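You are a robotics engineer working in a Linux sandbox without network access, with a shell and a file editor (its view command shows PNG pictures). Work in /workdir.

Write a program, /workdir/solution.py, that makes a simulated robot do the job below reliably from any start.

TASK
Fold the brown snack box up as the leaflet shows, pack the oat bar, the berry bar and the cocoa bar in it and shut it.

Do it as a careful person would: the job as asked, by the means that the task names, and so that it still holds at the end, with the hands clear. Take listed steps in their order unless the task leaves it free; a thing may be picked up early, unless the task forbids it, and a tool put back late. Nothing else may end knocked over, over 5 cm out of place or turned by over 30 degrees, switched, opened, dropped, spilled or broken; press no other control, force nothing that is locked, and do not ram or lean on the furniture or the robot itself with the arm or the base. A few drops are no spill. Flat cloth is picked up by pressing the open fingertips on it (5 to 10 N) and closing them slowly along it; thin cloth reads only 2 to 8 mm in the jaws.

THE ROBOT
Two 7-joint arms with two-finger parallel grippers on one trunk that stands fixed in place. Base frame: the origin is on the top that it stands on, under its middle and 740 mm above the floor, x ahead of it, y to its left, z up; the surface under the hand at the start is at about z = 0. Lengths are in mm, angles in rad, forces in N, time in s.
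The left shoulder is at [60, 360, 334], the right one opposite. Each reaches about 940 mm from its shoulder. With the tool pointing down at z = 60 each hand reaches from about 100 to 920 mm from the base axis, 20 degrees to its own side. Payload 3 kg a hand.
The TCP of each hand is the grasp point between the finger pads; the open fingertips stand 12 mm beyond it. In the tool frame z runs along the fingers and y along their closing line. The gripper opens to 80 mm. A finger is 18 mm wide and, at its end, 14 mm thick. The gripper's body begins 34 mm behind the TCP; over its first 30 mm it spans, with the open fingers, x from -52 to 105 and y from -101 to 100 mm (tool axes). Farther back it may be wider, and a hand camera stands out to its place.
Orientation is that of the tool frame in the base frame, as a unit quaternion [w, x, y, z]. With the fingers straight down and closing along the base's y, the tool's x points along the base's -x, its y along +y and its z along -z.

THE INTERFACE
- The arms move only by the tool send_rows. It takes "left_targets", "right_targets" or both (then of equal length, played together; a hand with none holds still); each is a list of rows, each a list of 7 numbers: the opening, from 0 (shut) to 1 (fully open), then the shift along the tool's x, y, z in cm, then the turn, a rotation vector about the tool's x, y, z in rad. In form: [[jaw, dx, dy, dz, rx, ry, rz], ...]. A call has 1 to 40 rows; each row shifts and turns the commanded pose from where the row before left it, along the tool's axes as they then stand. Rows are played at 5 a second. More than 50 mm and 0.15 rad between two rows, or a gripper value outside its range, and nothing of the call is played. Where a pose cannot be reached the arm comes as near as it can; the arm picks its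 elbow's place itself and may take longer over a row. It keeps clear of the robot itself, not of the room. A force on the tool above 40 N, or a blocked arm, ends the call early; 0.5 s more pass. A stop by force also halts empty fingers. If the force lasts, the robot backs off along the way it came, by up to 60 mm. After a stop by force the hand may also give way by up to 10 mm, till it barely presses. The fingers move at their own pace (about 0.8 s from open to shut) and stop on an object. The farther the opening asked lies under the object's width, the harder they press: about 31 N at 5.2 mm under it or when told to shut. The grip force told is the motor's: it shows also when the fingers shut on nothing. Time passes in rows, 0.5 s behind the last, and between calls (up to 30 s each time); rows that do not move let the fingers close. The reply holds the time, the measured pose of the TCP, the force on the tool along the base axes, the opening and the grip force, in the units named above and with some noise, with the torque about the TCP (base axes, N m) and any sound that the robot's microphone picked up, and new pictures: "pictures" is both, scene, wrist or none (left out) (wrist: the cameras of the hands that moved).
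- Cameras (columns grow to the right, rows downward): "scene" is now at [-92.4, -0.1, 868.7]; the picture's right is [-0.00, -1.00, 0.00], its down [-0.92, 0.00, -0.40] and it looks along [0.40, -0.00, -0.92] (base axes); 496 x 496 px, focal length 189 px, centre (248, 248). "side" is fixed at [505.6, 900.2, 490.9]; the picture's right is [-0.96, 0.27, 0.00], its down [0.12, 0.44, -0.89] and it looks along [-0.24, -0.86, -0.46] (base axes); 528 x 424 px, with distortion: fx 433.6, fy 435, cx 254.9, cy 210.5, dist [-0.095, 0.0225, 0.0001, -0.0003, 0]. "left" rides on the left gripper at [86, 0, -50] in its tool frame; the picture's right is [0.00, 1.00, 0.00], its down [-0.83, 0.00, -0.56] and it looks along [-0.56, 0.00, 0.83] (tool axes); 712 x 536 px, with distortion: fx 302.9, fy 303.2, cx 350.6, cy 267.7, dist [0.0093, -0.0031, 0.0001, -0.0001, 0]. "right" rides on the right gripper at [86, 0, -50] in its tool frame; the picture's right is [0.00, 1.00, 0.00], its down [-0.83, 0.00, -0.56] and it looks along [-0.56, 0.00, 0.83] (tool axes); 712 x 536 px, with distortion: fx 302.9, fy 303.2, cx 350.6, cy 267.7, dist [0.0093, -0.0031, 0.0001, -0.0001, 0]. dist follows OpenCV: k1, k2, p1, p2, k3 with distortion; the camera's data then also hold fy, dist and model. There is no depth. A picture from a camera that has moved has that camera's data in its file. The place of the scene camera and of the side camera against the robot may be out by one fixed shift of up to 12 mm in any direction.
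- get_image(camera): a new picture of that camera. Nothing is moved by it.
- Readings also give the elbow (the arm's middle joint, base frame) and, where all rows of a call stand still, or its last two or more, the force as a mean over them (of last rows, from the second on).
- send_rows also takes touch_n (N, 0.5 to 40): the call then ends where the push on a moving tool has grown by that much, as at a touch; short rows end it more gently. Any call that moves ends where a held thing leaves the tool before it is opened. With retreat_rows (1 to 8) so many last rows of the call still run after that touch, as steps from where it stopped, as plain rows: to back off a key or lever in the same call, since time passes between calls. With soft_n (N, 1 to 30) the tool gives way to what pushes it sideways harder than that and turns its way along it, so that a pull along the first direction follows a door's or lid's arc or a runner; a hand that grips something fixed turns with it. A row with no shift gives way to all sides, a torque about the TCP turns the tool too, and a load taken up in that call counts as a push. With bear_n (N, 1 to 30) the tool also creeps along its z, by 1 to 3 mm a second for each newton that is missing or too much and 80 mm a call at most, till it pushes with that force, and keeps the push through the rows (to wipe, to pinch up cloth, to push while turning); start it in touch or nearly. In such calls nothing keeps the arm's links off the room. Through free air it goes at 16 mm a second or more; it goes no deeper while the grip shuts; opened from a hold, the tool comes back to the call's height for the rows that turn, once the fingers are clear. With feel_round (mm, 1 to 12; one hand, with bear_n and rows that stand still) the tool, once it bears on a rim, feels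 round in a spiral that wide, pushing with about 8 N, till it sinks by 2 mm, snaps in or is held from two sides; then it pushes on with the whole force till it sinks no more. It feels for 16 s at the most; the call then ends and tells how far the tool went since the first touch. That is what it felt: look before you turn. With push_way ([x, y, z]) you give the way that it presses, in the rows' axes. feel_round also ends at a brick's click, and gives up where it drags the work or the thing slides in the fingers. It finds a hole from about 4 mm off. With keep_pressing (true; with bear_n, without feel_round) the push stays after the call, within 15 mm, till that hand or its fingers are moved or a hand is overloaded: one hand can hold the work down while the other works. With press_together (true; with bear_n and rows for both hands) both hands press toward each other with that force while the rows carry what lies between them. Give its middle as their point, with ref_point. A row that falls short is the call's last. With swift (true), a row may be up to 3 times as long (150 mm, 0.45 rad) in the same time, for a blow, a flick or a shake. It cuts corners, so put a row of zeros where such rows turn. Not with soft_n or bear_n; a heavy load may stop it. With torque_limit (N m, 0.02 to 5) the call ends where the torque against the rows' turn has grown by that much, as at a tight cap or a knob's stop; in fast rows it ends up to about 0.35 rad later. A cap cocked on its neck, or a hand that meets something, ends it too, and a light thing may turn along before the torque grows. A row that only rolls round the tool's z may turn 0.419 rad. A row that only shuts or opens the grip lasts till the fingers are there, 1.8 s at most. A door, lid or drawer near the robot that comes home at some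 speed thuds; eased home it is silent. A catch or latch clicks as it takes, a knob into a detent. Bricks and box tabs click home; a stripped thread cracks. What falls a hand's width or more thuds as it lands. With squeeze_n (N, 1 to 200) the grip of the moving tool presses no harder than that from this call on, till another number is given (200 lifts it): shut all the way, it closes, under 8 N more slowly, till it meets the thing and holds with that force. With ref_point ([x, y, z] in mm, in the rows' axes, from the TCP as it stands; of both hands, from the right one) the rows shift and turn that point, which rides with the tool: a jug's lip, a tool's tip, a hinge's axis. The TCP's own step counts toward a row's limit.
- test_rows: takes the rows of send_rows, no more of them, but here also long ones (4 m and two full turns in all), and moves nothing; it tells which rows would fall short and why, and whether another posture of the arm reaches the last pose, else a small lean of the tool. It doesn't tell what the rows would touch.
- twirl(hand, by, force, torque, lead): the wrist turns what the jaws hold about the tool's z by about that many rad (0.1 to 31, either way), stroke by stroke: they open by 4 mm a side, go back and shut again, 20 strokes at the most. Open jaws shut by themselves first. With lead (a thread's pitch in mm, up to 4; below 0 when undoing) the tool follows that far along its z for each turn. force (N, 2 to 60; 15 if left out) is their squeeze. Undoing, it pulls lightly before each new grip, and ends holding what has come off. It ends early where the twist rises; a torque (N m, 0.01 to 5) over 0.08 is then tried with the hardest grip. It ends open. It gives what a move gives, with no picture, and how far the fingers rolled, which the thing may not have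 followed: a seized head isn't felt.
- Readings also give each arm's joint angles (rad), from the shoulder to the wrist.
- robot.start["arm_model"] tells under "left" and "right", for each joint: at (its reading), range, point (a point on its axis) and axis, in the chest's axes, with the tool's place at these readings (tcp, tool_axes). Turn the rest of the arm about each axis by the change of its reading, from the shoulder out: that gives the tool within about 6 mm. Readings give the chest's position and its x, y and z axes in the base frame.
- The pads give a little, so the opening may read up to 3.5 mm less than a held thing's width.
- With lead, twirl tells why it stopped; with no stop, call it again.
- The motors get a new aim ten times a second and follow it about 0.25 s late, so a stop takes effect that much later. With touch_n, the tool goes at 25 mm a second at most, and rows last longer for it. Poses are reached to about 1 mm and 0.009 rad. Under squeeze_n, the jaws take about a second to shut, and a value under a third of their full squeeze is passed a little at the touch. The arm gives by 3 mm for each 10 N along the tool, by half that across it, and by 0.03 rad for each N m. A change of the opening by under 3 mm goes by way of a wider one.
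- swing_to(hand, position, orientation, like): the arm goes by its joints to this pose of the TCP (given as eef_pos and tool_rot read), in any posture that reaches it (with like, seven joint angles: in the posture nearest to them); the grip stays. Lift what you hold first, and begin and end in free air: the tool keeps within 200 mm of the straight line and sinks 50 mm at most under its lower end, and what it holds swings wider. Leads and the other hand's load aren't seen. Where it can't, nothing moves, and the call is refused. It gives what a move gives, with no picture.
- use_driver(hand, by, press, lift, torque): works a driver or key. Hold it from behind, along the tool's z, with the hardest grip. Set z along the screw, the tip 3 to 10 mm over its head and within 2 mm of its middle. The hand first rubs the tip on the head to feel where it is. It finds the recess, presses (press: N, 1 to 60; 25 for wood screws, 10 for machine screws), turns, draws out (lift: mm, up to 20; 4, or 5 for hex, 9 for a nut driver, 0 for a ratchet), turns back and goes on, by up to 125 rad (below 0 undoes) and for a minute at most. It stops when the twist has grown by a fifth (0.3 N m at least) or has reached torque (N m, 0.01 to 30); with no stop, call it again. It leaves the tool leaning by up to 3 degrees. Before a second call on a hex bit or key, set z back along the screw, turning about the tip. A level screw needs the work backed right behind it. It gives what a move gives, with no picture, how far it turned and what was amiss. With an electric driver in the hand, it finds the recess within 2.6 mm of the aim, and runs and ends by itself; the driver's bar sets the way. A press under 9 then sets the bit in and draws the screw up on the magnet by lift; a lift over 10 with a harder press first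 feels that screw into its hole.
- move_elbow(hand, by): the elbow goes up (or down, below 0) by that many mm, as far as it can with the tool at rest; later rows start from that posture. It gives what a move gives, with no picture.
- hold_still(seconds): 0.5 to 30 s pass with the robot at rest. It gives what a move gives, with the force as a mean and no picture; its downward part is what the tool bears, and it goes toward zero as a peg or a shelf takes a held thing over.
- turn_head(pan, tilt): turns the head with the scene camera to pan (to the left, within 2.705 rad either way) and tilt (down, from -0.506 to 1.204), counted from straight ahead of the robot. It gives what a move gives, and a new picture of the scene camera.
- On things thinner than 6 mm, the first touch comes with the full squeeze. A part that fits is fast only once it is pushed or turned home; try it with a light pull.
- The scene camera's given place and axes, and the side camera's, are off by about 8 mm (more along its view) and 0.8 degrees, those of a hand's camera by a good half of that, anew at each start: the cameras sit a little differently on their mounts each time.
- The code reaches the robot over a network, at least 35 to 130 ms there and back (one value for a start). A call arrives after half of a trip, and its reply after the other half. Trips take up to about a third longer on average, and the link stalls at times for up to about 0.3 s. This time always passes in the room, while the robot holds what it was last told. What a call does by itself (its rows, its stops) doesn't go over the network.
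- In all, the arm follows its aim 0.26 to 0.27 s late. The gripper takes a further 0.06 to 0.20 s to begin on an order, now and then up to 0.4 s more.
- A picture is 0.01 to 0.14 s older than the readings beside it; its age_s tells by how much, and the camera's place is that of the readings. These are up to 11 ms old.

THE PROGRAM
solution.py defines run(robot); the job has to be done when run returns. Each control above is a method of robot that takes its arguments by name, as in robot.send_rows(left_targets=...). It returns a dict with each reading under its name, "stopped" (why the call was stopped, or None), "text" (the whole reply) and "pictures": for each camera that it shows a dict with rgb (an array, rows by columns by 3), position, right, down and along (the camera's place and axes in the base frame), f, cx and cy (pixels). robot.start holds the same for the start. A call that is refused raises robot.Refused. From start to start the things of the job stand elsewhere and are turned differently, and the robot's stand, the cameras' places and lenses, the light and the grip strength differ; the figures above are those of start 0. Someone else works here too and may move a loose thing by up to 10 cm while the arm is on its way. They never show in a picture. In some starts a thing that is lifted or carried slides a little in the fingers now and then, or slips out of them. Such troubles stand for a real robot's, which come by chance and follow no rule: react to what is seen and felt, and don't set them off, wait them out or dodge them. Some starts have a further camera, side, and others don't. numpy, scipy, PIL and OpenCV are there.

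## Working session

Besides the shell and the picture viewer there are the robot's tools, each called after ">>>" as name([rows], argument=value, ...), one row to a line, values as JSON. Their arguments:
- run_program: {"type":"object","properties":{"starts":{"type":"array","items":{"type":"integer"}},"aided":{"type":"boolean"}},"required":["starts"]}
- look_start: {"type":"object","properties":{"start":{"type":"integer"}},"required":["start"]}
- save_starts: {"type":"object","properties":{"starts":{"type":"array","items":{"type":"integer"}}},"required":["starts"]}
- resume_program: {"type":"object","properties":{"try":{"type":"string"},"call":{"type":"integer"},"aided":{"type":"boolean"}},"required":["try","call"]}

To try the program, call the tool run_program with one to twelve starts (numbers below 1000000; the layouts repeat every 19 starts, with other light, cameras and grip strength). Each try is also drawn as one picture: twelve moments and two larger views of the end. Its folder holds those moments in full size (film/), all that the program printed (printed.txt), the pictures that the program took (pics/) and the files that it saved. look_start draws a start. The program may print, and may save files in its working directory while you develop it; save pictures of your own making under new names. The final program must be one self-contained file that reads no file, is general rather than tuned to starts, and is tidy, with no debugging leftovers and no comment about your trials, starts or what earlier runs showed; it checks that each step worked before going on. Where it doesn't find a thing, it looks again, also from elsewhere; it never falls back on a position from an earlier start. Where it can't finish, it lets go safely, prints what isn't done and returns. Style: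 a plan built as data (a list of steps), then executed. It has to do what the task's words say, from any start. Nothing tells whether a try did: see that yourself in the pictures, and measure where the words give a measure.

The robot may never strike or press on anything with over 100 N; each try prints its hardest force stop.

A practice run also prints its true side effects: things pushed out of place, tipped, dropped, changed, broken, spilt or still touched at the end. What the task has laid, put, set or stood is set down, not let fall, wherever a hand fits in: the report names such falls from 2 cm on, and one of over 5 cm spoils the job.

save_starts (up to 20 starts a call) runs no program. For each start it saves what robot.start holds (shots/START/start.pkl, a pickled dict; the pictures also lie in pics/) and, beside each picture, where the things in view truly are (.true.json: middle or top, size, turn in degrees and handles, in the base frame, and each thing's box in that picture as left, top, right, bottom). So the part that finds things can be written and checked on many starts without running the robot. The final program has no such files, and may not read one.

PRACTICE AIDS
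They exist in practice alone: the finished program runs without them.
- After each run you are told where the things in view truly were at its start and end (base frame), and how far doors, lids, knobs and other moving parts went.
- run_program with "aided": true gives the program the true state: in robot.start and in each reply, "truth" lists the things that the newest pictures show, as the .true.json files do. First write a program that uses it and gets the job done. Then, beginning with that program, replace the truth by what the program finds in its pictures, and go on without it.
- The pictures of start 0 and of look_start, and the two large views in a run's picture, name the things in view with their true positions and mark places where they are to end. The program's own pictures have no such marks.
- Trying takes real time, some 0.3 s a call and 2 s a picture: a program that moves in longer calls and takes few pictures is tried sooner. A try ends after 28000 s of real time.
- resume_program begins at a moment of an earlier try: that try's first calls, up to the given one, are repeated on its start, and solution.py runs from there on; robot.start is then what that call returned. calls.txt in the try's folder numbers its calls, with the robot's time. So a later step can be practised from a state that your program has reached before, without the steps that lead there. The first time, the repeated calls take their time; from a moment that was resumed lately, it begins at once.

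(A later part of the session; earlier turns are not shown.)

```bash
cd /workdir; sed -n 350,690p job.py
```

```text
        path = [on_wall(stop, *grip) for stop in stops(self.box, end, count)]
        arms.move(hand, path[0])
        arms.grip(hand, 0.0)
        arms.move(hand, *path[1:], may_stop=True)
        self.room.box = end
        arms.grip(hand, 0.5)
        arms.rise(hand)
        self.confirm(hand, within=30)

    def draw_back(self, by):
        arms, track = self.arms, self.arms.choose(hooking_ways(self.box, by), ('easel', 'box'))
        if not track:
            raise Trouble('no hand gets behind the box')
        hand = arms.begin(track)
        if arms.move(hand, track.way.poses[1], touch_n=5, may_stop=True):
            arms.move(hand, track.way.poses[2], step=8)
            arms.shift(hand, 6 * X)
            self.room.box = self.box.moved(self.box.at(-by, 0, 0), self.box.yaw)
        arms.rise(hand, 120)
        self.inspect()

    # ---- folding

    def plan_pair(self, workers, holders, extra=lambda worker, holder: 0, ignore=(), then=None):
        holders, box = self.room.tracks(holders, ignore), self.box
        self.room.box = then or box
        workers, self.room.box = self.room.tracks(workers), box
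        worker, holder, room = best_pair(workers, holders, extra)
        if room < LEAST_ROOM:
            raise Trouble('there is no room for both hands')
        return worker, holder

    def begin_pair(self, *ways, ignore=(), panels=()):
        worker, holder = self.plan_pair(*ways, ignore=ignore)
        self.arms.engaged.add(self.arms.begin(worker))
        self.arms.begin(holder)
        self.arms.engaged.clear()
        self.confirm(*OTHER, panels=panels)
        return worker.way, holder.way

    def hold(self, hand, pose, force=25):
        """Presses the card on the table till this hand moves again."""
        self.arms.move(hand, (pose[0] + Z * (6 + 9 * abs(pose[1][2, 0])), pose[1]), step=25)
        self.arms.move(hand, still=8, bear_n=7, push=-Z)
        for _ in range(3):
            self.arms.shift(hand, -Z * (force - self.arms.force(hand)[2]) / 4)
        self.arms.engaged.add(hand)

    def hold_for(self, *ways, force=25, **options):
        """Holds the card down with one hand and has the other ready; returns that one's way."""
        worker, holder = self.begin_pair(*ways, **options)
        u, v, azimuth, lean = holder.detail
        self.hold(holder.hand, tips_at(self.box, vec(u, v, CARD), down(azimuth, lean)), force)
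        return worker.hand, worker.detail

    def catch(self, hand, lifter, push):
        """Rubs a panel's edge up off the table; the first pass only loosens the crease."""
        arms, length, met, loose = self.arms, lifter.edge.length, None, False
        for _ in range(6):
            arms.move(hand, lifter.pose(length + 6, 12), lifter.pose(length + 4, 5))
            arms.move(hand, still=7, bear_n=3)
            arms.move(hand, still=8, bear_n=push, push=lifter.inward)
            met = met or lifter.place(*arms.pose(hand))[0]
            rise = np.linspace(0, 0.55 * length, 8) if loose else np.linspace(0, 12 + length / 4, 7)
            outs = np.sqrt(length ** 2 - (rise + loose * length / 8) ** 2)
            p, R = arms.aim[hand]
            arms.move(hand, *[(p + lifter.inward * (outs[0] - out) + Z * z, R) for out, z in zip(outs[1:], rise[1:])],
                      bear_n=push, push=lifter.inward)
            held = -arms.force(hand) @ lifter.inward > 2
            if held and loose:
                return met
            loose = loose or held
            arms.move(hand, lifter.pose(length + 8, lifter.place(*arms.pose(hand))[1] + 4))
        raise Trouble('the edge slips off the finger')

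    def fold_over(self, hand, name, detail, top, seconds):
        """Bends a panel well past where it is to stay, since it springs back."""
        arms, edge, angle = self.arms, EDGES[name], self.box.angles[name]
        lifter, length = Lifter(self.box, edge, *detail), edge.length
        if angle > 35:
            arms.move(hand, lifter.pose(length + 6, length * sin(min(angle, 50)) - 12))
        else:
            met = self.catch(hand, lifter, 17)
            if angle < 5:
                lifter.edge = edge._replace(crease=edge.crease + np.clip(met + 2 - length, -4, 4))
        path = [lifter.folding(a) for a in (58, 65, 75, *np.linspace(90, top, 2 + int(top - 90) // 12))]
        arms.move(hand, *path, step=8)
        arms.wait(seconds)
        arms.move(hand, *path[::-1], lifter.pose(length * cos(50) + 5, length - 8), step=10)
        arms.move(hand, lifter.pose(length * cos(50) + 10, length + 45))

    def fold_side(self, name):
        hand, detail = self.hold_for(*side_ways(self.box, name))
        self.fold_over(hand, name, detail, 142, 10)

    def fold_ear(self, name):
        start = self.box.angles[name] - 20
        hand, detail = self.hold_for(*ear_ways(self.box, name, start, 160), force=14)
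        path = [peg(self.box, name, a, *detail) for a in np.linspace(start, 160, 13)]
        self.arms.move(hand, peg(self.box, name, start, *detail, 70), path[0], step=25)
        self.arms.move(hand, *path[1:], step=7)
        self.arms.wait(1)
        self.arms.move(hand, *path[:4:-2])
        self.arms.rise(hand)

    def raise_front(self):
        """Bends the front wall up and its upper creases over."""
        arms = self.arms
        hand, detail = self.hold_for(*front_ways(self.box), ignore=('box',))
        lifter, length = Lifter(self.box, EDGES['front'], *detail), EDGES['front'].length
        self.catch(hand, lifter, 12)
        arms.move(hand, *[lifter.pose(length * cos(a), length * sin(a) - 14) for a in (55, 68, 80, 88)], step=10)
        over = [lifter.pose(*inner_wall(80, top, top / 5, 35)) for top in (30, 42, 54, 66, 78)]
        arms.move(hand, *over, step=8)
        arms.wait(2)
        arms.move(hand, *over[3:0:-1], lifter.pose(10, 85), lifter.pose(35, 85), lifter.pose(45, 115), step=15)

    def roll_over(self):
        """One finger rolls the inner wall in, the other backs the front wall; sliding down both, they set the tabs."""
        arms, chain = self.arms, ('front', 'top', 'inner')
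        hand, (u, azimuth) = self.hold_for(*fork_ways(self.box), force=18, panels=chain)

        def go(*points, **options):
            arms.move(hand, *[fork(self.box, u, azimuth, *point) for point in points], **{'step': 8, **options})

        def behind(front, top, inner, off=0):
            out, z = inner_wall(front, top, inner, 36)
            return out + 14.3 + off, out + 54.3 + off, z

        front, top, inner = (self.box.angles[name] for name in chain)
        if front + top + inner > 240:
            go((-30, 15, 75), (-30, 15, 12), step=20)
        else:
            go(behind(front, top, inner, 12), step=40)
            go(behind(front, top, inner), behind((front + 83) / 2, top + 3, inner + 1),
               behind(83, min(top + 12, 66), min(inner + 4, 12)), behind(84, 72, 13), behind(85, 80, 15))
            go((-25, 33, 52), step=40, still=1)
            go((-24, 33, 39), *[(-23, outer, 38) for outer in (26, 19, 12, 5)], still=1)
            go((-26, 2, 28), (-30, 2, 18), (-30, 2, 11))
        for inside in (-23, -16, -9):
            go((inside, 2, 11), still=2, may_stop=True)
        go((-3, -3, 11), step=40, still=4, squeeze_n=24, may_stop=True)
        if arms.width(hand) < 12:
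            for jaw, rows in ((0.0, 14), (0.2, 10)):
                arms.grip(hand, jaw, squeeze_n=6, may_stop=True)
                arms.move(hand, still=rows, bear_n=24, may_stop=True)
        arms.grip(hand, 0.4, squeeze_n=200, may_stop=True)

    def raise_back(self):
        """Tips the tray over its back crease, while the lid lies on the table."""
        arms, way = self.arms, self.reach_box(tipping_ways(self.box), within=8)
        hand, path = way.hand, [tipping(self.box, *way.detail, a) for a in np.linspace(0, 90, 16)]
        arms.move(hand, path[0])
        arms.grip(hand, 0.0)
        arms.move(hand, *path[1:])
        arms.wait(10)
        arms.move(hand, *path[-2:0:-1])
        arms.move(hand, path[0], touch_n=6, may_stop=True)
        arms.grip(hand, 0.5)

    def fold_on_lid(self, name, top, seconds):
        arms, standing = self.arms, self.box
        worker, holder = self.plan_pair(*lid_part_ways(standing, name), ignore=('box',), then=lid_pressed(standing))
        arms.park(worker.way.hand)
        other = arms.begin(holder)
        self.confirm(other, within=10)
        arms.move(other, *holder.way.poses[1:-1], step=20)
        self.hold(other, holder.way.poses[-1])
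        self.room.box = lid_pressed(self.box)
        try:
            hand = arms.begin(worker)
            self.confirm(*OTHER, within=15)
            self.fold_over(hand, name, worker.way.detail, top, seconds)
            arms.park(hand)
            arms.release(other)
            arms.move(other, *holder.way.poses[-2::-1], step=20)
        finally:
            self.room.box = self.box.folded({part: standing.angles[part] for part in ('floor', 'back', 'lid')})

    # ---- packing and shutting

    def misplaced(self, name):
        corners = self.box.local(footprint(self.places[name]))
        return np.abs(corners[:, 0]).max() > 76 or not -92 < corners[:, 1].min() < corners[:, 1].max() < IN_TRAY[name][1] + 27

    def pack(self, name):
        def follow_box(hand, goal):
            before = self.box
            self.room.box = self.recognise(self.eyes.take(hand, 'scene')) or before
            return Place(*self.box.at(0, first, CARD), goal.yaw + self.box.yaw - before.yaw)

        arms, (first, last) = self.arms, IN_TRAY[name]
        self.locate_bar(name)
        if self.misplaced(name):
            goals = [(Place(*self.box.at(0, first, CARD), self.box.yaw), 0)]
            behind_lid = self.box.local(vec(*self.places[name][:3]))[1] < -90
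            lift = self.box.outline()[:, 2].max() + 15 if behind_lid else 65
            hand = self.move_bar(name, self.picks(name, (0,), lift), goals, lift, follow_box)
            if not hand:
                self.park_bar(name)
                raise Trouble(f'the {name} bar is hard to reach')
            if last != first:
                R = arms.aim[hand][1]
                arms.grip(hand, 0.0)
                arms.move(hand, *[(self.box.at(0, first + 44, z), R) for z in (85, 45)])
                arms.move(hand, (self.box.at(0, first + 44, 24), R), touch_n=4)
                arms.move(hand, (self.box.at(0, last + 32, 24), R), step=5)
                arms.move(hand, *[(self.box.at(0, last + 38, z), R) for z in (24, 85)])
        views = self.view([self.box.at(0, 0, 20)])
        self.room.box = self.recognise(views) or self.box
        place = self.eyes.find_thing(views, name) if views else None
        if place is not None:
            self.note(name, place)
        if place is None or self.misplaced(name):
            raise Trouble(f'the {name} bar does not lie in its place in the box')

    def shut(self):
        """The right hand swings the lid over, the left one stops the box and tucks the flap in."""
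        arms, path = self.arms, lid_path(self.box)
        pusher_way, tucker_way = self.begin_pair(*shutting_ways(self.box))
        u = tucker_way.detail

        def push(*path, step):
            arms.move('right', *[pusher(self.box, *pusher_way.detail, *at) for at in path], step=step)

        arms.move('left', tucker(self.box, u, 125, 45, 30), tucker(self.box, u, 93.5, 40, 30), step=20)
        push(path[1], step=40)
        push(*path[2:], step=12)
        arms.move('left', tucker(self.box, u, 140, 45, 30), tucker(self.box, u, 140, 125))
        push([149], [155], step=6)
        standing, self.room.box = self.box, self.box.folded({'back': 90, 'lid': 62})
        try:
            self.confirm(*OTHER, panels=('lid', 'flap'), within=20)
        finally:
            self.room.box = self.box.folded({part: standing.angles[part] for part in SHUT})
        flap = self.box.angles['flap']
        push([156], step=3)
        arms.move('left', on_flap(self.box, u, 156, flap, 25, 50), on_flap(self.box, u, 156, flap, 10))
        arms.move('left', *[on_flap(self.box, u, 156, a) for a in np.linspace(flap, 104, 7)], step=5)
        for total in (159, 162, 165, 168):
            push([total], step=3)
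            arms.move('left', on_flap(self.box, u, total, 105), step=5)
        push([171], step=3)
        arms.shift('left', self.box.R @ vec(0, 15, 6), step=8)
        push([175], [180], step=3)
        arms.rise('left', 120)
        arms.wait(2)
        arms.shift('right', self.box.R @ vec(0, -30, 110))

    # ---- carrying the plan out

    def let_go(self):
        arms = self.arms
        if self.room.carrier:
            if arms.width(self.room.carrier) > 12:
                arms.shift(self.room.carrier, Z * (15 - arms.aim[self.room.carrier][0][2]), touch_n=3, may_stop=True)
            self.set_down(self.room.carrier)
        for hand in sorted(OTHER, key=lambda hand: hand in arms.engaged):
            if arms.jaw[hand] == 0 and arms.width(hand) > 1:
                arms.grip(hand, 0.5, may_stop=True)
            arms.rise(hand)

    def holds(self, step):
        """Whether the creases stand within the step's ranges, and its tabs have been heard to click."""
        if self.arms.clicks < 2 * bool(step.latched):
            self.inspect((*step.result, *step.latched))
            return False
        expected = {name: (low + high) / 2 for name, (low, high) in step.result.items()}
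        self.inspect(tuple(expected), {**expected, **step.latched})
        return all(low <= self.box.angles[name] <= high for name, (low, high) in step.result.items())

    def carry_out(self, step):
        """Tries a step till it has worked; returns why not if it does not."""
        self.room.failed.clear()
        for _ in range(ATTEMPTS):
            reason = None
            try:
                if step.station:
                    self.bring(self.box.moved(step.station[:2], step.station[2]))
                step.action(self, *step.arguments)
            except (Trouble, self.arms.robot.Refused) as trouble:
                reason = str(trouble)
            try:
                self.let_go()
                if step.result:
                    reason = None if self.holds(step) else reason or 'the card does not stay folded'
                elif reason and step.station:
                    self.inspect()
            except (Trouble, self.arms.robot.Refused) as trouble:
                reason = str(trouble)
            if not reason:
                return None
        return reason

    def withdraw(self):
        for hand in OTHER:
            self.arms.park(hand)


# words, action and its arguments, where the box lies for it (x, y, yaw), the range for each crease afterwards,
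# the creases that the two tabs then hold
Step = namedtuple('Step', 'words action arguments station result latched', defaults=((), None, None, {}))
SHUT = {'back': (80, 98), 'lid': (85, 100)}

PLAN = [
    Step('find the box and the leaflet', Job.find_things),
    Step('set the leaflet aside', Job.set_leaflet_aside),
    Step('calibrate the cameras', Job.calibrate),
    *[Step(f'take the {name} bar out of the way', Job.clear_bar, (name,)) for name in IN_TRAY],
    Step('fold the first side wall up', Job.fold_side, ('side+',), (212, -40, -12), {'side+': (72, 96)}),
    Step('fold the second side wall up', Job.fold_side, ('side-',), (212, -30, -90), {'side-': (72, 96)}),
    *[Step('fold an ear in', Job.fold_ear, (name,), station, {name: (74, 118)})
      for name, station in (('front ear-', (212, -30, -90)), ('front ear+', (212, -30, -90)),
                            ('back ear+', (255, -40, 0)), ('back ear-', (255, -40, 0)))],
    Step('fold the front wall up', Job.raise_front, (), (285, -60, 0), {'front': (26, 75), 'top': (8, 65), 'inner': (-12, 32)}),
    Step('roll the front wall over till its tabs click', Job.roll_over, (), (285, -60, 0),
         {'front': (78, 100)}, {'top': 87, 'inner': 92}),
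    Step('fold the back wall up', Job.raise_back, (), (292, 20, 0), {'back': (24, 50)}),
    Step('fold the flap', Job.fold_on_lid, ('flap', 108, 2), (285, 238, 0), {'flap': (42, 80)}),
    Step('fold the first wing', Job.fold_on_lid, ('wing+', 160, 10), (225, 190, 0), {'wing+': (85, 105)}),
    Step('fold the second wing', Job.fold_on_lid, ('wing-', 160, 10), (300, 232, 0), {'wing-': (85, 105)}),
    *[Step(f'pack the {name} bar', Job.pack, (name,), PACKING) for name in IN_TRAY],
    Step('shut the lid', Job.shut, (), PACKING, SHUT)]

TIDYING = [
    Step("move the box out of the leaflet's place", Job.make_way_for_leaflet),
    Step('put the leaflet back', Job.put_leaflet_back),
    Step('take the hands away', Job.withdraw)]


def run(robot):
    job = Job(robot)
    for steps in (PLAN, TIDYING):
        for k, step in enumerate(steps):
            reason = job.carry_out(step)
            if reason:
                print(f'Could not {step.words}: {reason}. Not done:', '; '.join(later.words for later in steps[k:]))
                break
```

```bash
cd /workdir; cat eyes.py
```

```text
# ---------------------------------------------------------------- seeing

class Shape:
    """A flat convex piece with a thickness; points along its rim and the planes that bound it."""

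    def __init__(self, outline, thickness, spacing=6):
        corners = np.c_[outline, np.zeros(len(outline))]
        sides = np.roll(corners, -1, 0) - corners
        counts = np.round(norm(sides) / spacing).astype(int)
        outward = np.cross(sides, Z) / norm(sides)[:, None]
        self.rim = np.vstack([corner + side * (np.arange(n)[:, None] + 0.5) / max(n, 1)
                              for corner, side, n in zip(corners, sides, counts)])
        self.outward, self.thickness = np.repeat(outward, counts, 0), thickness
        self.normals, self.levels = np.vstack([outward, Z, -Z]), np.r_[(outward * corners).sum(1), thickness, 0]


def rectangle(size):
    return symmetric([(size[0] / 2, -size[1] / 2), (size[0] / 2, size[1] / 2)])


PANEL_SHAPES = {name: Shape(panel[3], CARD) for name, panel in PANELS.items()}
SHEET = Shape(rectangle((303, 422)), 2, 10)
BAR_BODY, BAR_ENDS = Shape(rectangle((96, 34)), 16, 4), Shape(rectangle((119, 35)), 1, 4)
BATTERY_SHAPE = Shape(rectangle(BATTERY), BATTERY[2])
# Colours as log(red/green), log(blue/green) and a seventh of log(brightness), less the same for the table.
COLOURS = {'table': vec(0, 0, 0), 'card': vec(0.26, -0.35, 0.02), 'wood': vec(0.4, -0.72, 0.02),
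           'pale': vec(0.1, -0.13, 0.07), 'glare': vec(0.02, -0.02, 0.13),
           'oat': vec(0.35, -1.05, 0.02), 'berry': vec(0.6, 0.4, 0), 'cocoa': vec(0.38, -0.24, -0.05)}
GROUNDS = {'card': ['table', 'wood'], 'pale': ['table'], 'oat': ['table'], 'berry': ['table', 'card', 'cocoa'],
           'cocoa': ['table', 'card', 'berry']}
Edges = namedtuple('Edges', 'piece local across distance weight free shift contrast')


def box_pieces(box):
    return [(PANEL_SHAPES[name], R, t) for name, (R, t) in box.placements().items()]


def sheet_pieces(xy, yaw):
    R = rot(Z, yaw)
    return [(SHEET, R @ rot(Y, -60.6), np.r_[xy, 0] + R @ vec(-19.5, 0, 132))]


def thing_pieces(name, place, on_edge=False):
    R, middle = rot(Z, place.yaw) @ rot(X, 90 * on_edge), vec(*place[:3]) + Z * SIZES[name][2 - on_edge] / 2
    shapes = [BATTERY_SHAPE] if name == 'battery' else [BAR_BODY, BAR_ENDS]
    return [(shape, R, middle - R[:, 2] * shape.thickness / 2) for shape in shapes]


def grid(*axes):
    return np.stack(np.meshgrid(*axes, indexing='ij'), -1).astype(float)


def kind_of(name):
    return 'pale' if name == 'battery' else name


def first_hit(pieces, origin, rays):
    """How far each ray gets before it meets a piece."""
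    normals = np.vstack([shape.normals @ R.T for shape, R, _ in pieces])
    levels = np.hstack([shape.levels + shape.normals @ ((t - origin) @ R) for shape, R, t in pieces])
    starts = np.cumsum([0] + [len(shape.levels) for shape, _, _ in pieces[:-1]])
    slopes = np.float32(normals @ rays.T) + np.float32(1e-12)
    depths = np.float32(levels)[:, None] / slopes
    enter = np.maximum.reduceat(np.where(slopes < 0, depths, 0), starts)
    leave = np.minimum.reduceat(np.where(slopes > 0, depths, np.inf), starts)
    return np.where(enter < leave, enter, np.inf).min(0)


class View:
    """One picture, with the place of its camera and the parts of the robot that were in its way."""

    def __init__(self, eyes, camera, picture, robot):
        self.eyes, self.camera, self.picture = eyes, camera, picture
        logs = np.log(cv2.GaussianBlur(np.float32(picture['rgb']), (0, 0), 0.7) + 4)
        self.shade = logs.mean(2)
        self.colour = np.dstack([logs[..., ::2] - logs[..., 1:2], self.shade / 7])
        self.focal, self.centre = vec(picture['f'], picture.get('fy', picture['f'])), vec(picture['cx'], picture['cy'])
        self.bend = picture.get('dist', (0, 0))[:2]
        origin, axes = self.pose()
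        height, width = self.shade.shape
        rays = (np.dstack(np.meshgrid(np.arange(4, width + 4, 8), np.arange(4, height + 4, 8))) - self.centre) / self.focal
        rays = np.dstack([rays / self.distortion(rays), np.ones(rays.shape[:2])])
        centres, radii = (robot[:, :3] - origin) @ axes, robot[:, 3]
        along = rays @ centres.T / norm(rays)[..., None]
        met = (along > 0) & (norm(centres) ** 2 - along ** 2 < radii ** 2) & (norm(centres) > radii + 5)
        self.robot = np.float32(np.where(met, along - radii, 1e4).min(2))
        self.colour -= eyes.table_colour(self)
        self.kinds = np.argmin([norm(self.colour - np.float32(colour)) for colour in COLOURS.values()], 0).astype(np.uint8)
        self.signals = {}

    def pose(self):
        offset = self.eyes.offsets[self.camera]
        axes = np.array([self.picture[name] for name in ('right', 'down', 'along')]).T
        return self.picture['position'] + axes @ offset[:3], axes @ cv2.Rodrigues(np.radians(offset[3:]))[0]

    def distortion(self, flat):
        square = np.minimum(flat[..., :1] ** 2 + flat[..., 1:] ** 2, 3)
        return 1 + square * (self.bend[0] + square * self.bend[1])

    def project(self, points):
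        """Pixels of the points, and whether they are in plain sight."""
        origin, axes = self.pose()
        local = (points - origin) @ axes
        flat = local[..., :2] / np.maximum(local[..., 2:], 1)
        pixels = np.float32(flat * self.distortion(flat) * self.focal + self.centre)
        inside = (local[..., 2] > 15) & (pixels > 3).all(-1) & (pixels < vec(*self.shade.shape[::-1]) - 4).all(-1)
        cells = np.where(inside[..., None], pixels / 8, 0).astype(int)
        return pixels, inside & (self.robot[cells[..., 1], cells[..., 0]] > norm(local))

    def sample(self, image, points, screens=()):
        """What the image holds at the points, and whether they are in sight past these pieces."""
        pixels, seen = self.project(points)
        if screens and seen.any():
            rays = points[seen] - self.pose()[0]
            seen[seen] = first_hit(screens, self.pose()[0], rays) > 1
        pixels = np.where(seen[..., None], pixels + 0.5, 0).astype(int)
        return image[pixels[..., 1], pixels[..., 0]], seen

    def signal(self, kind):
        """A picture that reads 1 on things of this kind and about 0 on what they lie on."""
        if kind not in self.signals:
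            ways = [(COLOURS[ground], (COLOURS[kind] - COLOURS[ground]) * (1, 1, kind != 'card')) for ground in GROUNDS[kind]]
            parts = np.min([(self.colour - start) @ way / (way @ way) for start, way in ways], 0)
            self.signals[kind] = np.float32(np.clip(parts, -0.1, 1.2))
        return self.signals[kind]

    def edges(self, pieces, signal, reach):
        """The rim points in sight, and for each the strongest edge within that many mm across it."""
        origin, _ = self.pose()
        piece = np.hstack([np.full(len(shape.rim), k) for k, (shape, _, _) in enumerate(pieces)])
        local, outward = (np.vstack([getattr(shape, part) for shape, _, _ in pieces]) for part in ('rim', 'outward'))
        R, t, thickness = (np.array(part)[piece] for part in zip(*[(R, t, shape.thickness) for shape, R, t in pieces]))
        outward = (R @ outward[..., None])[..., 0]
        rays = rims = (R @ local[..., None])[..., 0] + t - origin
        across = np.cross(np.cross(R[:, :, 2], outward), rays)
        upper = (across * outward).sum(1) * (across * R[:, :, 2]).sum(1) > 0
        local, rays = local + (thickness * upper)[:, None] * Z, rays + (thickness * upper)[:, None] * R[:, :, 2]
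        across = np.cross(np.cross(R[:, :, 2], outward), rays)
        distance = norm(rays)
        weight = norm(across) / distance
        across /= np.maximum(norm(across), 1e-6)[:, None]
        across *= np.sign((across * (outward + R[:, :, 2] * (2 * upper[:, None] - 1))).sum(1))[:, None]
        # A cut edge that is in sight but not lit from above is dark: only half of it shows the card's colour.
        dark = ((outward * rays).sum(1) < 0) & (outward[:, 2] < 0.5) & (thickness == CARD)
        inset = dark * CARD / 2 * np.abs((across * R[:, :, 2]).sum(1))
        (pixels, seen), grain = self.project(origin + rays), distance / self.focal[0]
        piece, local, rays, across, distance, weight, pixels, grain, inset = (
            part[seen] for part in (piece, local, rays, across, distance, weight, pixels, grain, inset))
        beyond = np.min([first_hit(pieces, origin, (rays + across * out[:, None]) / distance[:, None])
                         for out in (0.5 + 0.5 * grain, 1.5 + 2.5 * grain)], 0)
        # An edge in front of more card tells nothing where a crease lies right behind it.
        keep, backed = beyond > distance + 6, np.isfinite(beyond)
        backed &= keep
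        keep[backed] = distances(rays[backed] * (beyond / distance)[backed, None], rims).min(1) > 7
        piece, local, rays, across, distance, weight, pixels, grain, inset, free = (
            part[keep] for part in (piece, local, rays, across, distance, weight, pixels, grain, inset, np.isinf(beyond)))
        if not keep.any():
            return Edges(piece, local, across, distance, weight, free, distance, distance)
        per_mm = self.project(origin + rays + across)[0] - pixels
        shifts = np.maximum(reach, 1.5 * grain)[:, None] * np.linspace(-1, 1, 21)
        half = np.maximum(np.maximum(1.7 * grain, 0.8), reach / 10)[:, None]
        spots = [np.float32(pixels[:, None] + (shifts + s * half - inset[:, None])[..., None] * per_mm[:, None]) for s in (-1, 1)]
        colour, shade = (np.subtract(*[cv2.remap(image, at, None, cv2.INTER_LINEAR, borderMode=cv2.BORDER_REPLICATE) for at in spots])
                         for image in (self.signal(signal), self.shade))
        contrast = np.where(free[:, None], colour / 0.5, np.abs(shade) / 0.25)
        best = np.argmax(contrast * (1 - 0.25 * np.linspace(-1, 1, 21) ** 2), 1)
        rows = np.arange(len(best))
        return Edges(piece, local, across, distance, weight * np.where(free, 1, 0.4), free, shifts[rows, best],
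                     np.clip(contrast[rows, best], 0, 1))


def adjust(views, model, spread, signal, reaches, trust=None):
    """Least squares on the edges: the changes of the model's figures. The cameras give a little too."""
    eyes, count, cameras = views[0].eyes, len(spread), list(MOUNTING)
    spread = np.r_[spread, eyes.slack * np.ravel(list(MOUNTING.values()))]
    change, eyes.offsets = np.zeros(len(spread)), dict(eyes.mounts)
    for reach in reaches:
        pieces = [model(change[:count] + 0.1 * step) for step in np.eye(count + 1, count, -1)]
        R, t = (np.array([[piece[i] for piece in variant] for variant in pieces]) for i in (1, 2))
        A, b = np.diag(spread ** -2.0), -change / spread ** 2
        for view in views:
            found = view.edges(pieces[0], signal, reach)
            points = (R[:, found.piece] @ found.local[..., None])[..., 0] + t[:, found.piece]
            (origin, axes), k = view.pose(), count + 6 * cameras.index(view.camera)
            J = np.zeros((len(found.piece), len(spread)))
            J[:, :count] = ((points[1:] - points[0]) * found.across).sum(2).T / 0.1
            J[:, k:k + 6] = -np.c_[found.across @ axes, np.radians(np.cross(points[0] - origin, found.across) @ axes)]
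            noise = np.hypot(0.7, 0.7 * found.distance / view.focal[0])
            weight = (0.3 * found.weight * np.clip(2 * found.contrast - 0.5, 0, 1) / noise ** 2
                      / (1 + (found.shift / np.maximum(0.4 * reach, noise)) ** 2))
            weight *= 1 if trust is None else trust[found.piece]
            A, b = A + J.T @ (weight[:, None] * J), b + J.T @ (weight * found.shift)
        change += np.linalg.solve(A, b)
        eyes.offsets = {camera: eyes.mounts[camera] + by for camera, by in zip(cameras, change[count:].reshape(-1, 6))}
    return change[:count]


def agreement(views, pieces, signal, reach=2):
    """For each piece, how much of its rim is in sight and how much of that lies on an edge."""
    found = [view.edges(pieces, signal, reach) for view in views]
    return [sum(np.bincount(e.piece, e.weight * e.contrast ** power, len(pieces)) for e in found) for power in (0, 1)]


def coverage(views, places, points, worth, screens=()):
    """For each place (x, y, yaw) of a thing, what the kinds of colour at these points of it are worth."""
    worth, score = np.float32([worth.get(kind, 0) for kind in COLOURS]), 0
    flat = places[:, :1] + 1j * places[:, 1:2] + np.exp(1j * np.radians(places[:, 2:])) * (points[:, 0] + 1j * points[:, 1])
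    for view in views:
        kinds, seen = view.sample(view.kinds, np.dstack([flat.real, flat.imag, np.broadcast_to(points[:, 2], flat.shape)]), screens)
        score = score + (seen * worth[kinds]).sum(1)
    return score


def peaks(places, scores, count):
    """The best places that differ from each other."""
    for _ in range(count):
        best = places[np.argmax(scores)]
        yield best
        scores = np.where(norm((places - best) * (1, 1, 2)) < 50, -np.inf, scores)


def family(names):
    """Which panels are these or hang on them."""
    found = set(names)
    for name, panel in PANELS.items():
        if panel[0] in found:
            found.add(name)
    return np.array([name in found for name in PANELS])


def settle(views, box, reaches, trust=None, loose=(), bend=True, within=12):
    """Fits the box's place, and the creases that are folded, to the edges nearby."""
    names = [name for name, (R, _) in box.placements().items() if bend and name != 'floor' and (R[2, 2] < 0.999 or name in loose)]

    def changed(by):
        return box.moved(box.xy + by[:2], box.yaw + by[2]).folded({name: box.angles[name] + d for name, d in zip(names, by[3:])})

    spread = [within, within, within / 3] + [5 if name in loose else 2 if abs(box.angles[name]) > 5 else 1 for name in names]
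    return changed(adjust(views, lambda by: box_pieces(changed(by)), spread, 'card', reaches, trust))


def partly(box, angles, part):
    return box.folded({name: box.angles[name] + part * (angle - box.angles[name]) for name, angle in angles.items()})


def best_fold(views, boxes):
    def score(box):
        length, matched = agreement(views, box_pieces(box), 'card', 3.5)
        return (matched - 0.55 * length).sum() - 0.02 * sum(abs(box.angles[name] - boxes[0].angles[name]) for name in PANELS)

    return max(boxes, key=score)


def swept(views, box, name, child=None):
    """Tries all angles for one crease; a child crease takes up the change."""
    angles = np.arange(-55 if 'ear' in name else -5, 125, 2 if name in ('back', 'lid') else 4 if name == 'front' else 6)
    folds = [{name: angle, **({child: box.angles[child] + box.angles[name] - angle} if child else {})} for angle in angles]
    return best_fold(views, [box] + [box.folded(fold) for fold in folds if -6 < fold.get(child, 0) < 125])


MOUNTING = {'left': (5, 5, 6, 0.5, 0.5, 0.5), 'right': (5, 5, 6, 0.5, 0.5, 0.5), 'scene': (8, 8, 12, 0.9, 0.9, 0.9)}
LINKAGE = np.array([(0, s * y, z, r) for s in (1, -1) for y, z, r in ((8, 3, 14), (10, -10, 14), (16, -22, 13), (20, -32, 14))], float)
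INSIDE = grid(np.linspace(-0.45, 0.45, 9), (-0.35, 0.35), [0.6]).reshape(-1, 3)       # of a thing, as parts of its size
TABLE_WIDTH = 1220
TABLE_SPOTS = grid(range(100, 590, 15), range(-600, 500, 15), [0]).reshape(-1, 3)


class Eyes:
    def __init__(self, arms):
        self.arms, self.table, self.table_end = arms, {}, None
        self.mounts, self.slack = dict.fromkeys(MOUNTING, np.zeros(6)), 1
        self.offsets = dict(self.mounts)

    def view(self, camera, picture):
        robot = [MAST + (0, 0, 0, 6)]
        for hand in OTHER:
            (p, R), fingers = self.arms.pose(hand), LINKAGE.copy()
            fingers[:, 1] += np.sign(fingers[:, 1]) * self.arms.width(hand) / 2
            robot += [np.c_[self.arms.body(hand), RADIUS + 8][LINK < (HAND if hand == camera else FINGER)],
                      np.c_[p + fingers[:, :3] @ R.T, fingers[:, 3]]]
            if hand == self.arms.room.carrier:
                robot += [np.r_[p + R @ vec(x, 0, 10), 24] for x in range(-54, 55, 18)]
        return View(self, camera, picture, np.vstack(robot))

    def take(self, *cameras):
        return [self.view(camera, self.arms.robot.get_image(camera=camera)['pictures'][camera]) for camera in cameras]

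    def table_colour(self, view):
        """The commonest of the bluish colours that this camera's first picture shows where the table is."""
        if view.camera not in self.table:
            colours, seen = view.sample(view.colour, TABLE_SPOTS)
            colours = colours[seen]
            alike = norm(colours[:, None] - colours[::5]) < 0.05
            bluish = colours[::5, 1] - colours[::5, 0] > np.percentile(colours[:, 1] - colours[:, 0], 75) - 0.1
            self.table[view.camera] = np.median(colours[alike[:, np.argmax(alike.sum(0) * bluish)]], 0)
        return self.table[view.camera]

    def screens(self):
        room = self.arms.room
        return sheet_pieces(*room.easel) + box_pieces(room.box)

    def find_table(self, views):
        """The table's right end: its two ends are long straight steps in brightness or colour."""
        ys = np.arange(-950, -400, 4)
        steps = np.zeros(len(ys))
        for view, (side, end) in product(views, ((-1, 0), (1, TABLE_WIDTH))):
            points = grid(range(120, 590, 20), ys + end, [0])[:, :, 0]
            (inner, seen), (outer, also) = (view.sample(view.colour, points + side * out * Y, self.screens()) for out in (-6, 6))
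            step = norm((outer - inner) * (1, 1, 7)) if side > 0 else 7 * (outer - inner)[..., 2] * (norm(outer) < 0.09)
            steps += (np.tanh(step / 0.2) * seen * also * (norm(inner) < 0.06)).sum(0)
        return ys[steps.argmax()] if steps.max() > 10 else None

    def on_table(self, points):
        return np.abs(points[..., 1] - self.table_end - TABLE_WIDTH / 2) < TABLE_WIDTH / 2 - 10

    def bare(self, views, points):
        """Which of these points are seen to be bare table, lit or in shadow."""
        found = [view.sample(view.colour, points, self.screens()) for view in views]
        return self.on_table(points) & np.any([seen & (norm(colour * (1, 1, 0.6)) < 0.09) for colour, seen in found], 0)

    def find_leaflet(self, views):
        _, R, t = sheet_pieces((0, 0), 0)[0]
        inside = (SHEET.rim - 11 * SHEET.outward)[::2] @ R.T + t
        outside = (SHEET.rim + 14 * SHEET.outward)[::3] @ R.T + t
        places = grid(range(250, 640, 12), range(-420, 360, 12), range(-25, 26, 5)).reshape(-1, 3)
        scene = [view for view in views if view.camera == 'scene']
        scores = (coverage(scene, places, inside, {'pale': 1, 'table': -1, 'card': -0.5})
                  + coverage(scene, places, outside[outside[:, 2] < 40], {'table': 1}))
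        x, y, yaw = places[np.argmax(scores)]
        by = adjust(views, lambda by: sheet_pieces((x + by[0], y + by[1]), yaw + by[2]), (20, 20, 5), 'pale', (20, 14, 9, 6, 4))
        place = vec(x, y) + by[:2], yaw + by[2]
        length, matched = agreement(views, sheet_pieces(*place), 'pale', 4)
        return place if matched.sum() > max(40, 0.5 * length.sum()) else None

    def find_thing(self, views, name):
        """Where a bar or the battery lies."""
        kind, (length, width, height), screens = kind_of(name), SIZES[name], self.screens()
        spots = grid(range(-20, 600, 8), self.table_end + np.arange(10, TABLE_WIDTH, 8), [0]).reshape(-1, 3)
        dense = coverage(views, spots, grid((-9, 9), (-9, 9), [0.7 * height]).reshape(-1, 3), {kind: 1}, screens)
        spots = spots[np.argsort(-dense)[:np.clip((dense > 1).sum(), 1, 250)]]
        places = np.array([(x, y, yaw) for x, y, _ in spots for yaw in range(0, 180, 12)])
        outside = np.vstack([grid(np.linspace(-0.4, 0.4, 4) * length, (-width / 2 - 16, width / 2 + 16), [height / 2]),
                             grid((-length / 2 - 14, length / 2 + 14), (-8, 8), [height / 2])]).reshape(-1, 3)
        scores = (coverage(views, places, INSIDE * SIZES[name], {kind: 1, 'table': -1}, screens)
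                  + coverage(views, places, outside, {kind: -1}, screens))
        return self.fit_thing(views, name, peaks(places, scores, 2))

    def fit_thing(self, views, name, guesses, rim=75):
        """The thing's exact place near one of the guesses (x, y, yaw), if so much of its rim is seen there."""
        kind, found = kind_of(name), []
        for (x, y, yaw), on_edge in product(guesses, (False, True)):
            z = CARD * (block_gap(vec(x, y, 0)[None], 0, self.arms.room.box.blocks()) < 2)
            by = adjust(views, lambda by: thing_pieces(name, Place(x + by[0], y + by[1], z, yaw + by[2]), on_edge),
                        (15, 15, 15), kind, (16, 12, 9, 6, 4, 3, 2))
            place = Place(x + by[0], y + by[1], z, yaw + by[2])
            sights = [np.sum(agreement([view], thing_pieces(name, place, on_edge), kind, 2.5), 1) for view in views]
            shares = [matched / max(length, rim) for length, matched in sights]
            coloured = coverage(views, vec(x, y, yaw)[None] + by, INSIDE * SIZES[name], {kind: 1}, self.screens())[0] / len(INSIDE)
            if max(shares) > 0.55 and coloured > 0.35:
                found.append((sum(shares) + coloured - 0.15 * on_edge, place))
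        return max(found)[1] if found else None

    def find_box(self, views, box, panels=(), expected=None):
        """Like fit_box, for a box that may lie anywhere."""
        turn = 88 if abs(box.angles['lid']) < 45 and not expected else 40
        places = grid(range(0, 520, 14), range(-420, 460, 14), box.yaw + np.arange(-turn, turn + 1, 8)).reshape(-1, 3)
        found, worth = [], {'card': 1, 'table': -1.5, 'pale': -1.5, 'glare': -1, 'wood': -1}
        for guess in [partly(box, expected, part) for part in (0, 0.35, 0.7, 1)] if expected else [box]:
            inside = np.vstack([(shape.rim - 9 * shape.outward)[2::8] @ R.T + t for shape, R, t in box_pieces(guess.moved((0, 0), 0))])
            likely = places[np.argsort(-coverage(views, places, inside[::8], worth))[:3000]]
            for x, y, yaw in peaks(likely, coverage(views, likely, inside, worth), 3):
                near = settle(views, guess.moved((x, y), yaw), (25, 18, 12), bend=False)
                length, matched = agreement(views, box_pieces(near), 'card', 6)
                found.append(((matched - 0.3 * length).sum(), near))
        near = max(found, key=lambda pair: pair[0])[1]
        return self.fit_box(views, box.moved(near.xy, near.yaw), panels, expected, thorough=True)

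    def calibrate(self, views, box):
        """Fits the cameras' mounts to their pictures of the flat blank; returns the blank if they then agree."""
        by = adjust(views, lambda by: box_pieces(box.moved(box.xy + by[:2], box.yaw + by[2])), (20, 20, 5), 'card',
                    (22, 16, 12, 8, 5, 3, 2, 2))
        box = box.moved(box.xy + by[:2], box.yaw + by[2])
        for camera in MOUNTING:
            length, matched = agreement([view for view in views if view.camera == camera], box_pieces(box), 'card')
            if np.sum(matched) < max(60, 0.8 * np.sum(length)):
                return None
        self.mounts, self.slack = dict(self.offsets), 0.2
        return box

    def fit_box(self, views, box, panels=(), expected=None, least=0.85, thorough=False):
        """The box close to where it is thought to be, with those creases measured anew; None if it is not there."""
        if not views:
            return None
        close = [view for view in views if view.camera != 'scene'] or views
        trust = family(['back' if box.angles['floor'] else 'floor'])
        before, box, fits = box, box.folded(expected or {}), []
        for reaches, within, bonus in (((14, 9, 5, 3), 12, 1), ((4, 3), 1.5, 1.04)):
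            fit = settle(views, box, reaches, trust & ~family(panels), within=within)
            fits.append((bonus * agreement(views, box_pieces(fit), 'card')[1] @ (trust & ~family(panels)), within, fit, self.offsets))
        _, within, box, self.offsets = max(fits)
        if expected and len(expected) > 1:
            box = best_fold(close, [partly(before, expected, part).moved(box.xy, box.yaw) for part in np.linspace(1, 0, 40)])
        sweeps = [(name,) for name in panels] + [(PANELS[name][0], name) for name in panels if PANELS[name][0] in panels]
        for names in sweeps + sweeps[:len(panels)] * (len(panels) > 1):
            box = swept(close, box, *names)
        for _ in range(2):
            box = settle(views, box, (6, 4, 2.5), trust, panels, within=within / 2)
            length, matched = agreement(close, box_pieces(box), 'card')
            astray = [name for name, seen, good in zip(PANELS, length * trust, matched) if seen > 3 and good < 0.5 * seen]
            astray = [name for name in ['back'] * ('lid' in astray) + astray if 'ear' in name or (thorough and name != 'floor')]
            if not astray:
                break
            for name in astray:
                box = swept(close, box, name)
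        self.debug = (length @ trust, matched @ trust, length @ family(panels), matched @ family(panels), astray)
        return box if matched @ trust > max(10, least * length @ trust) else None
```

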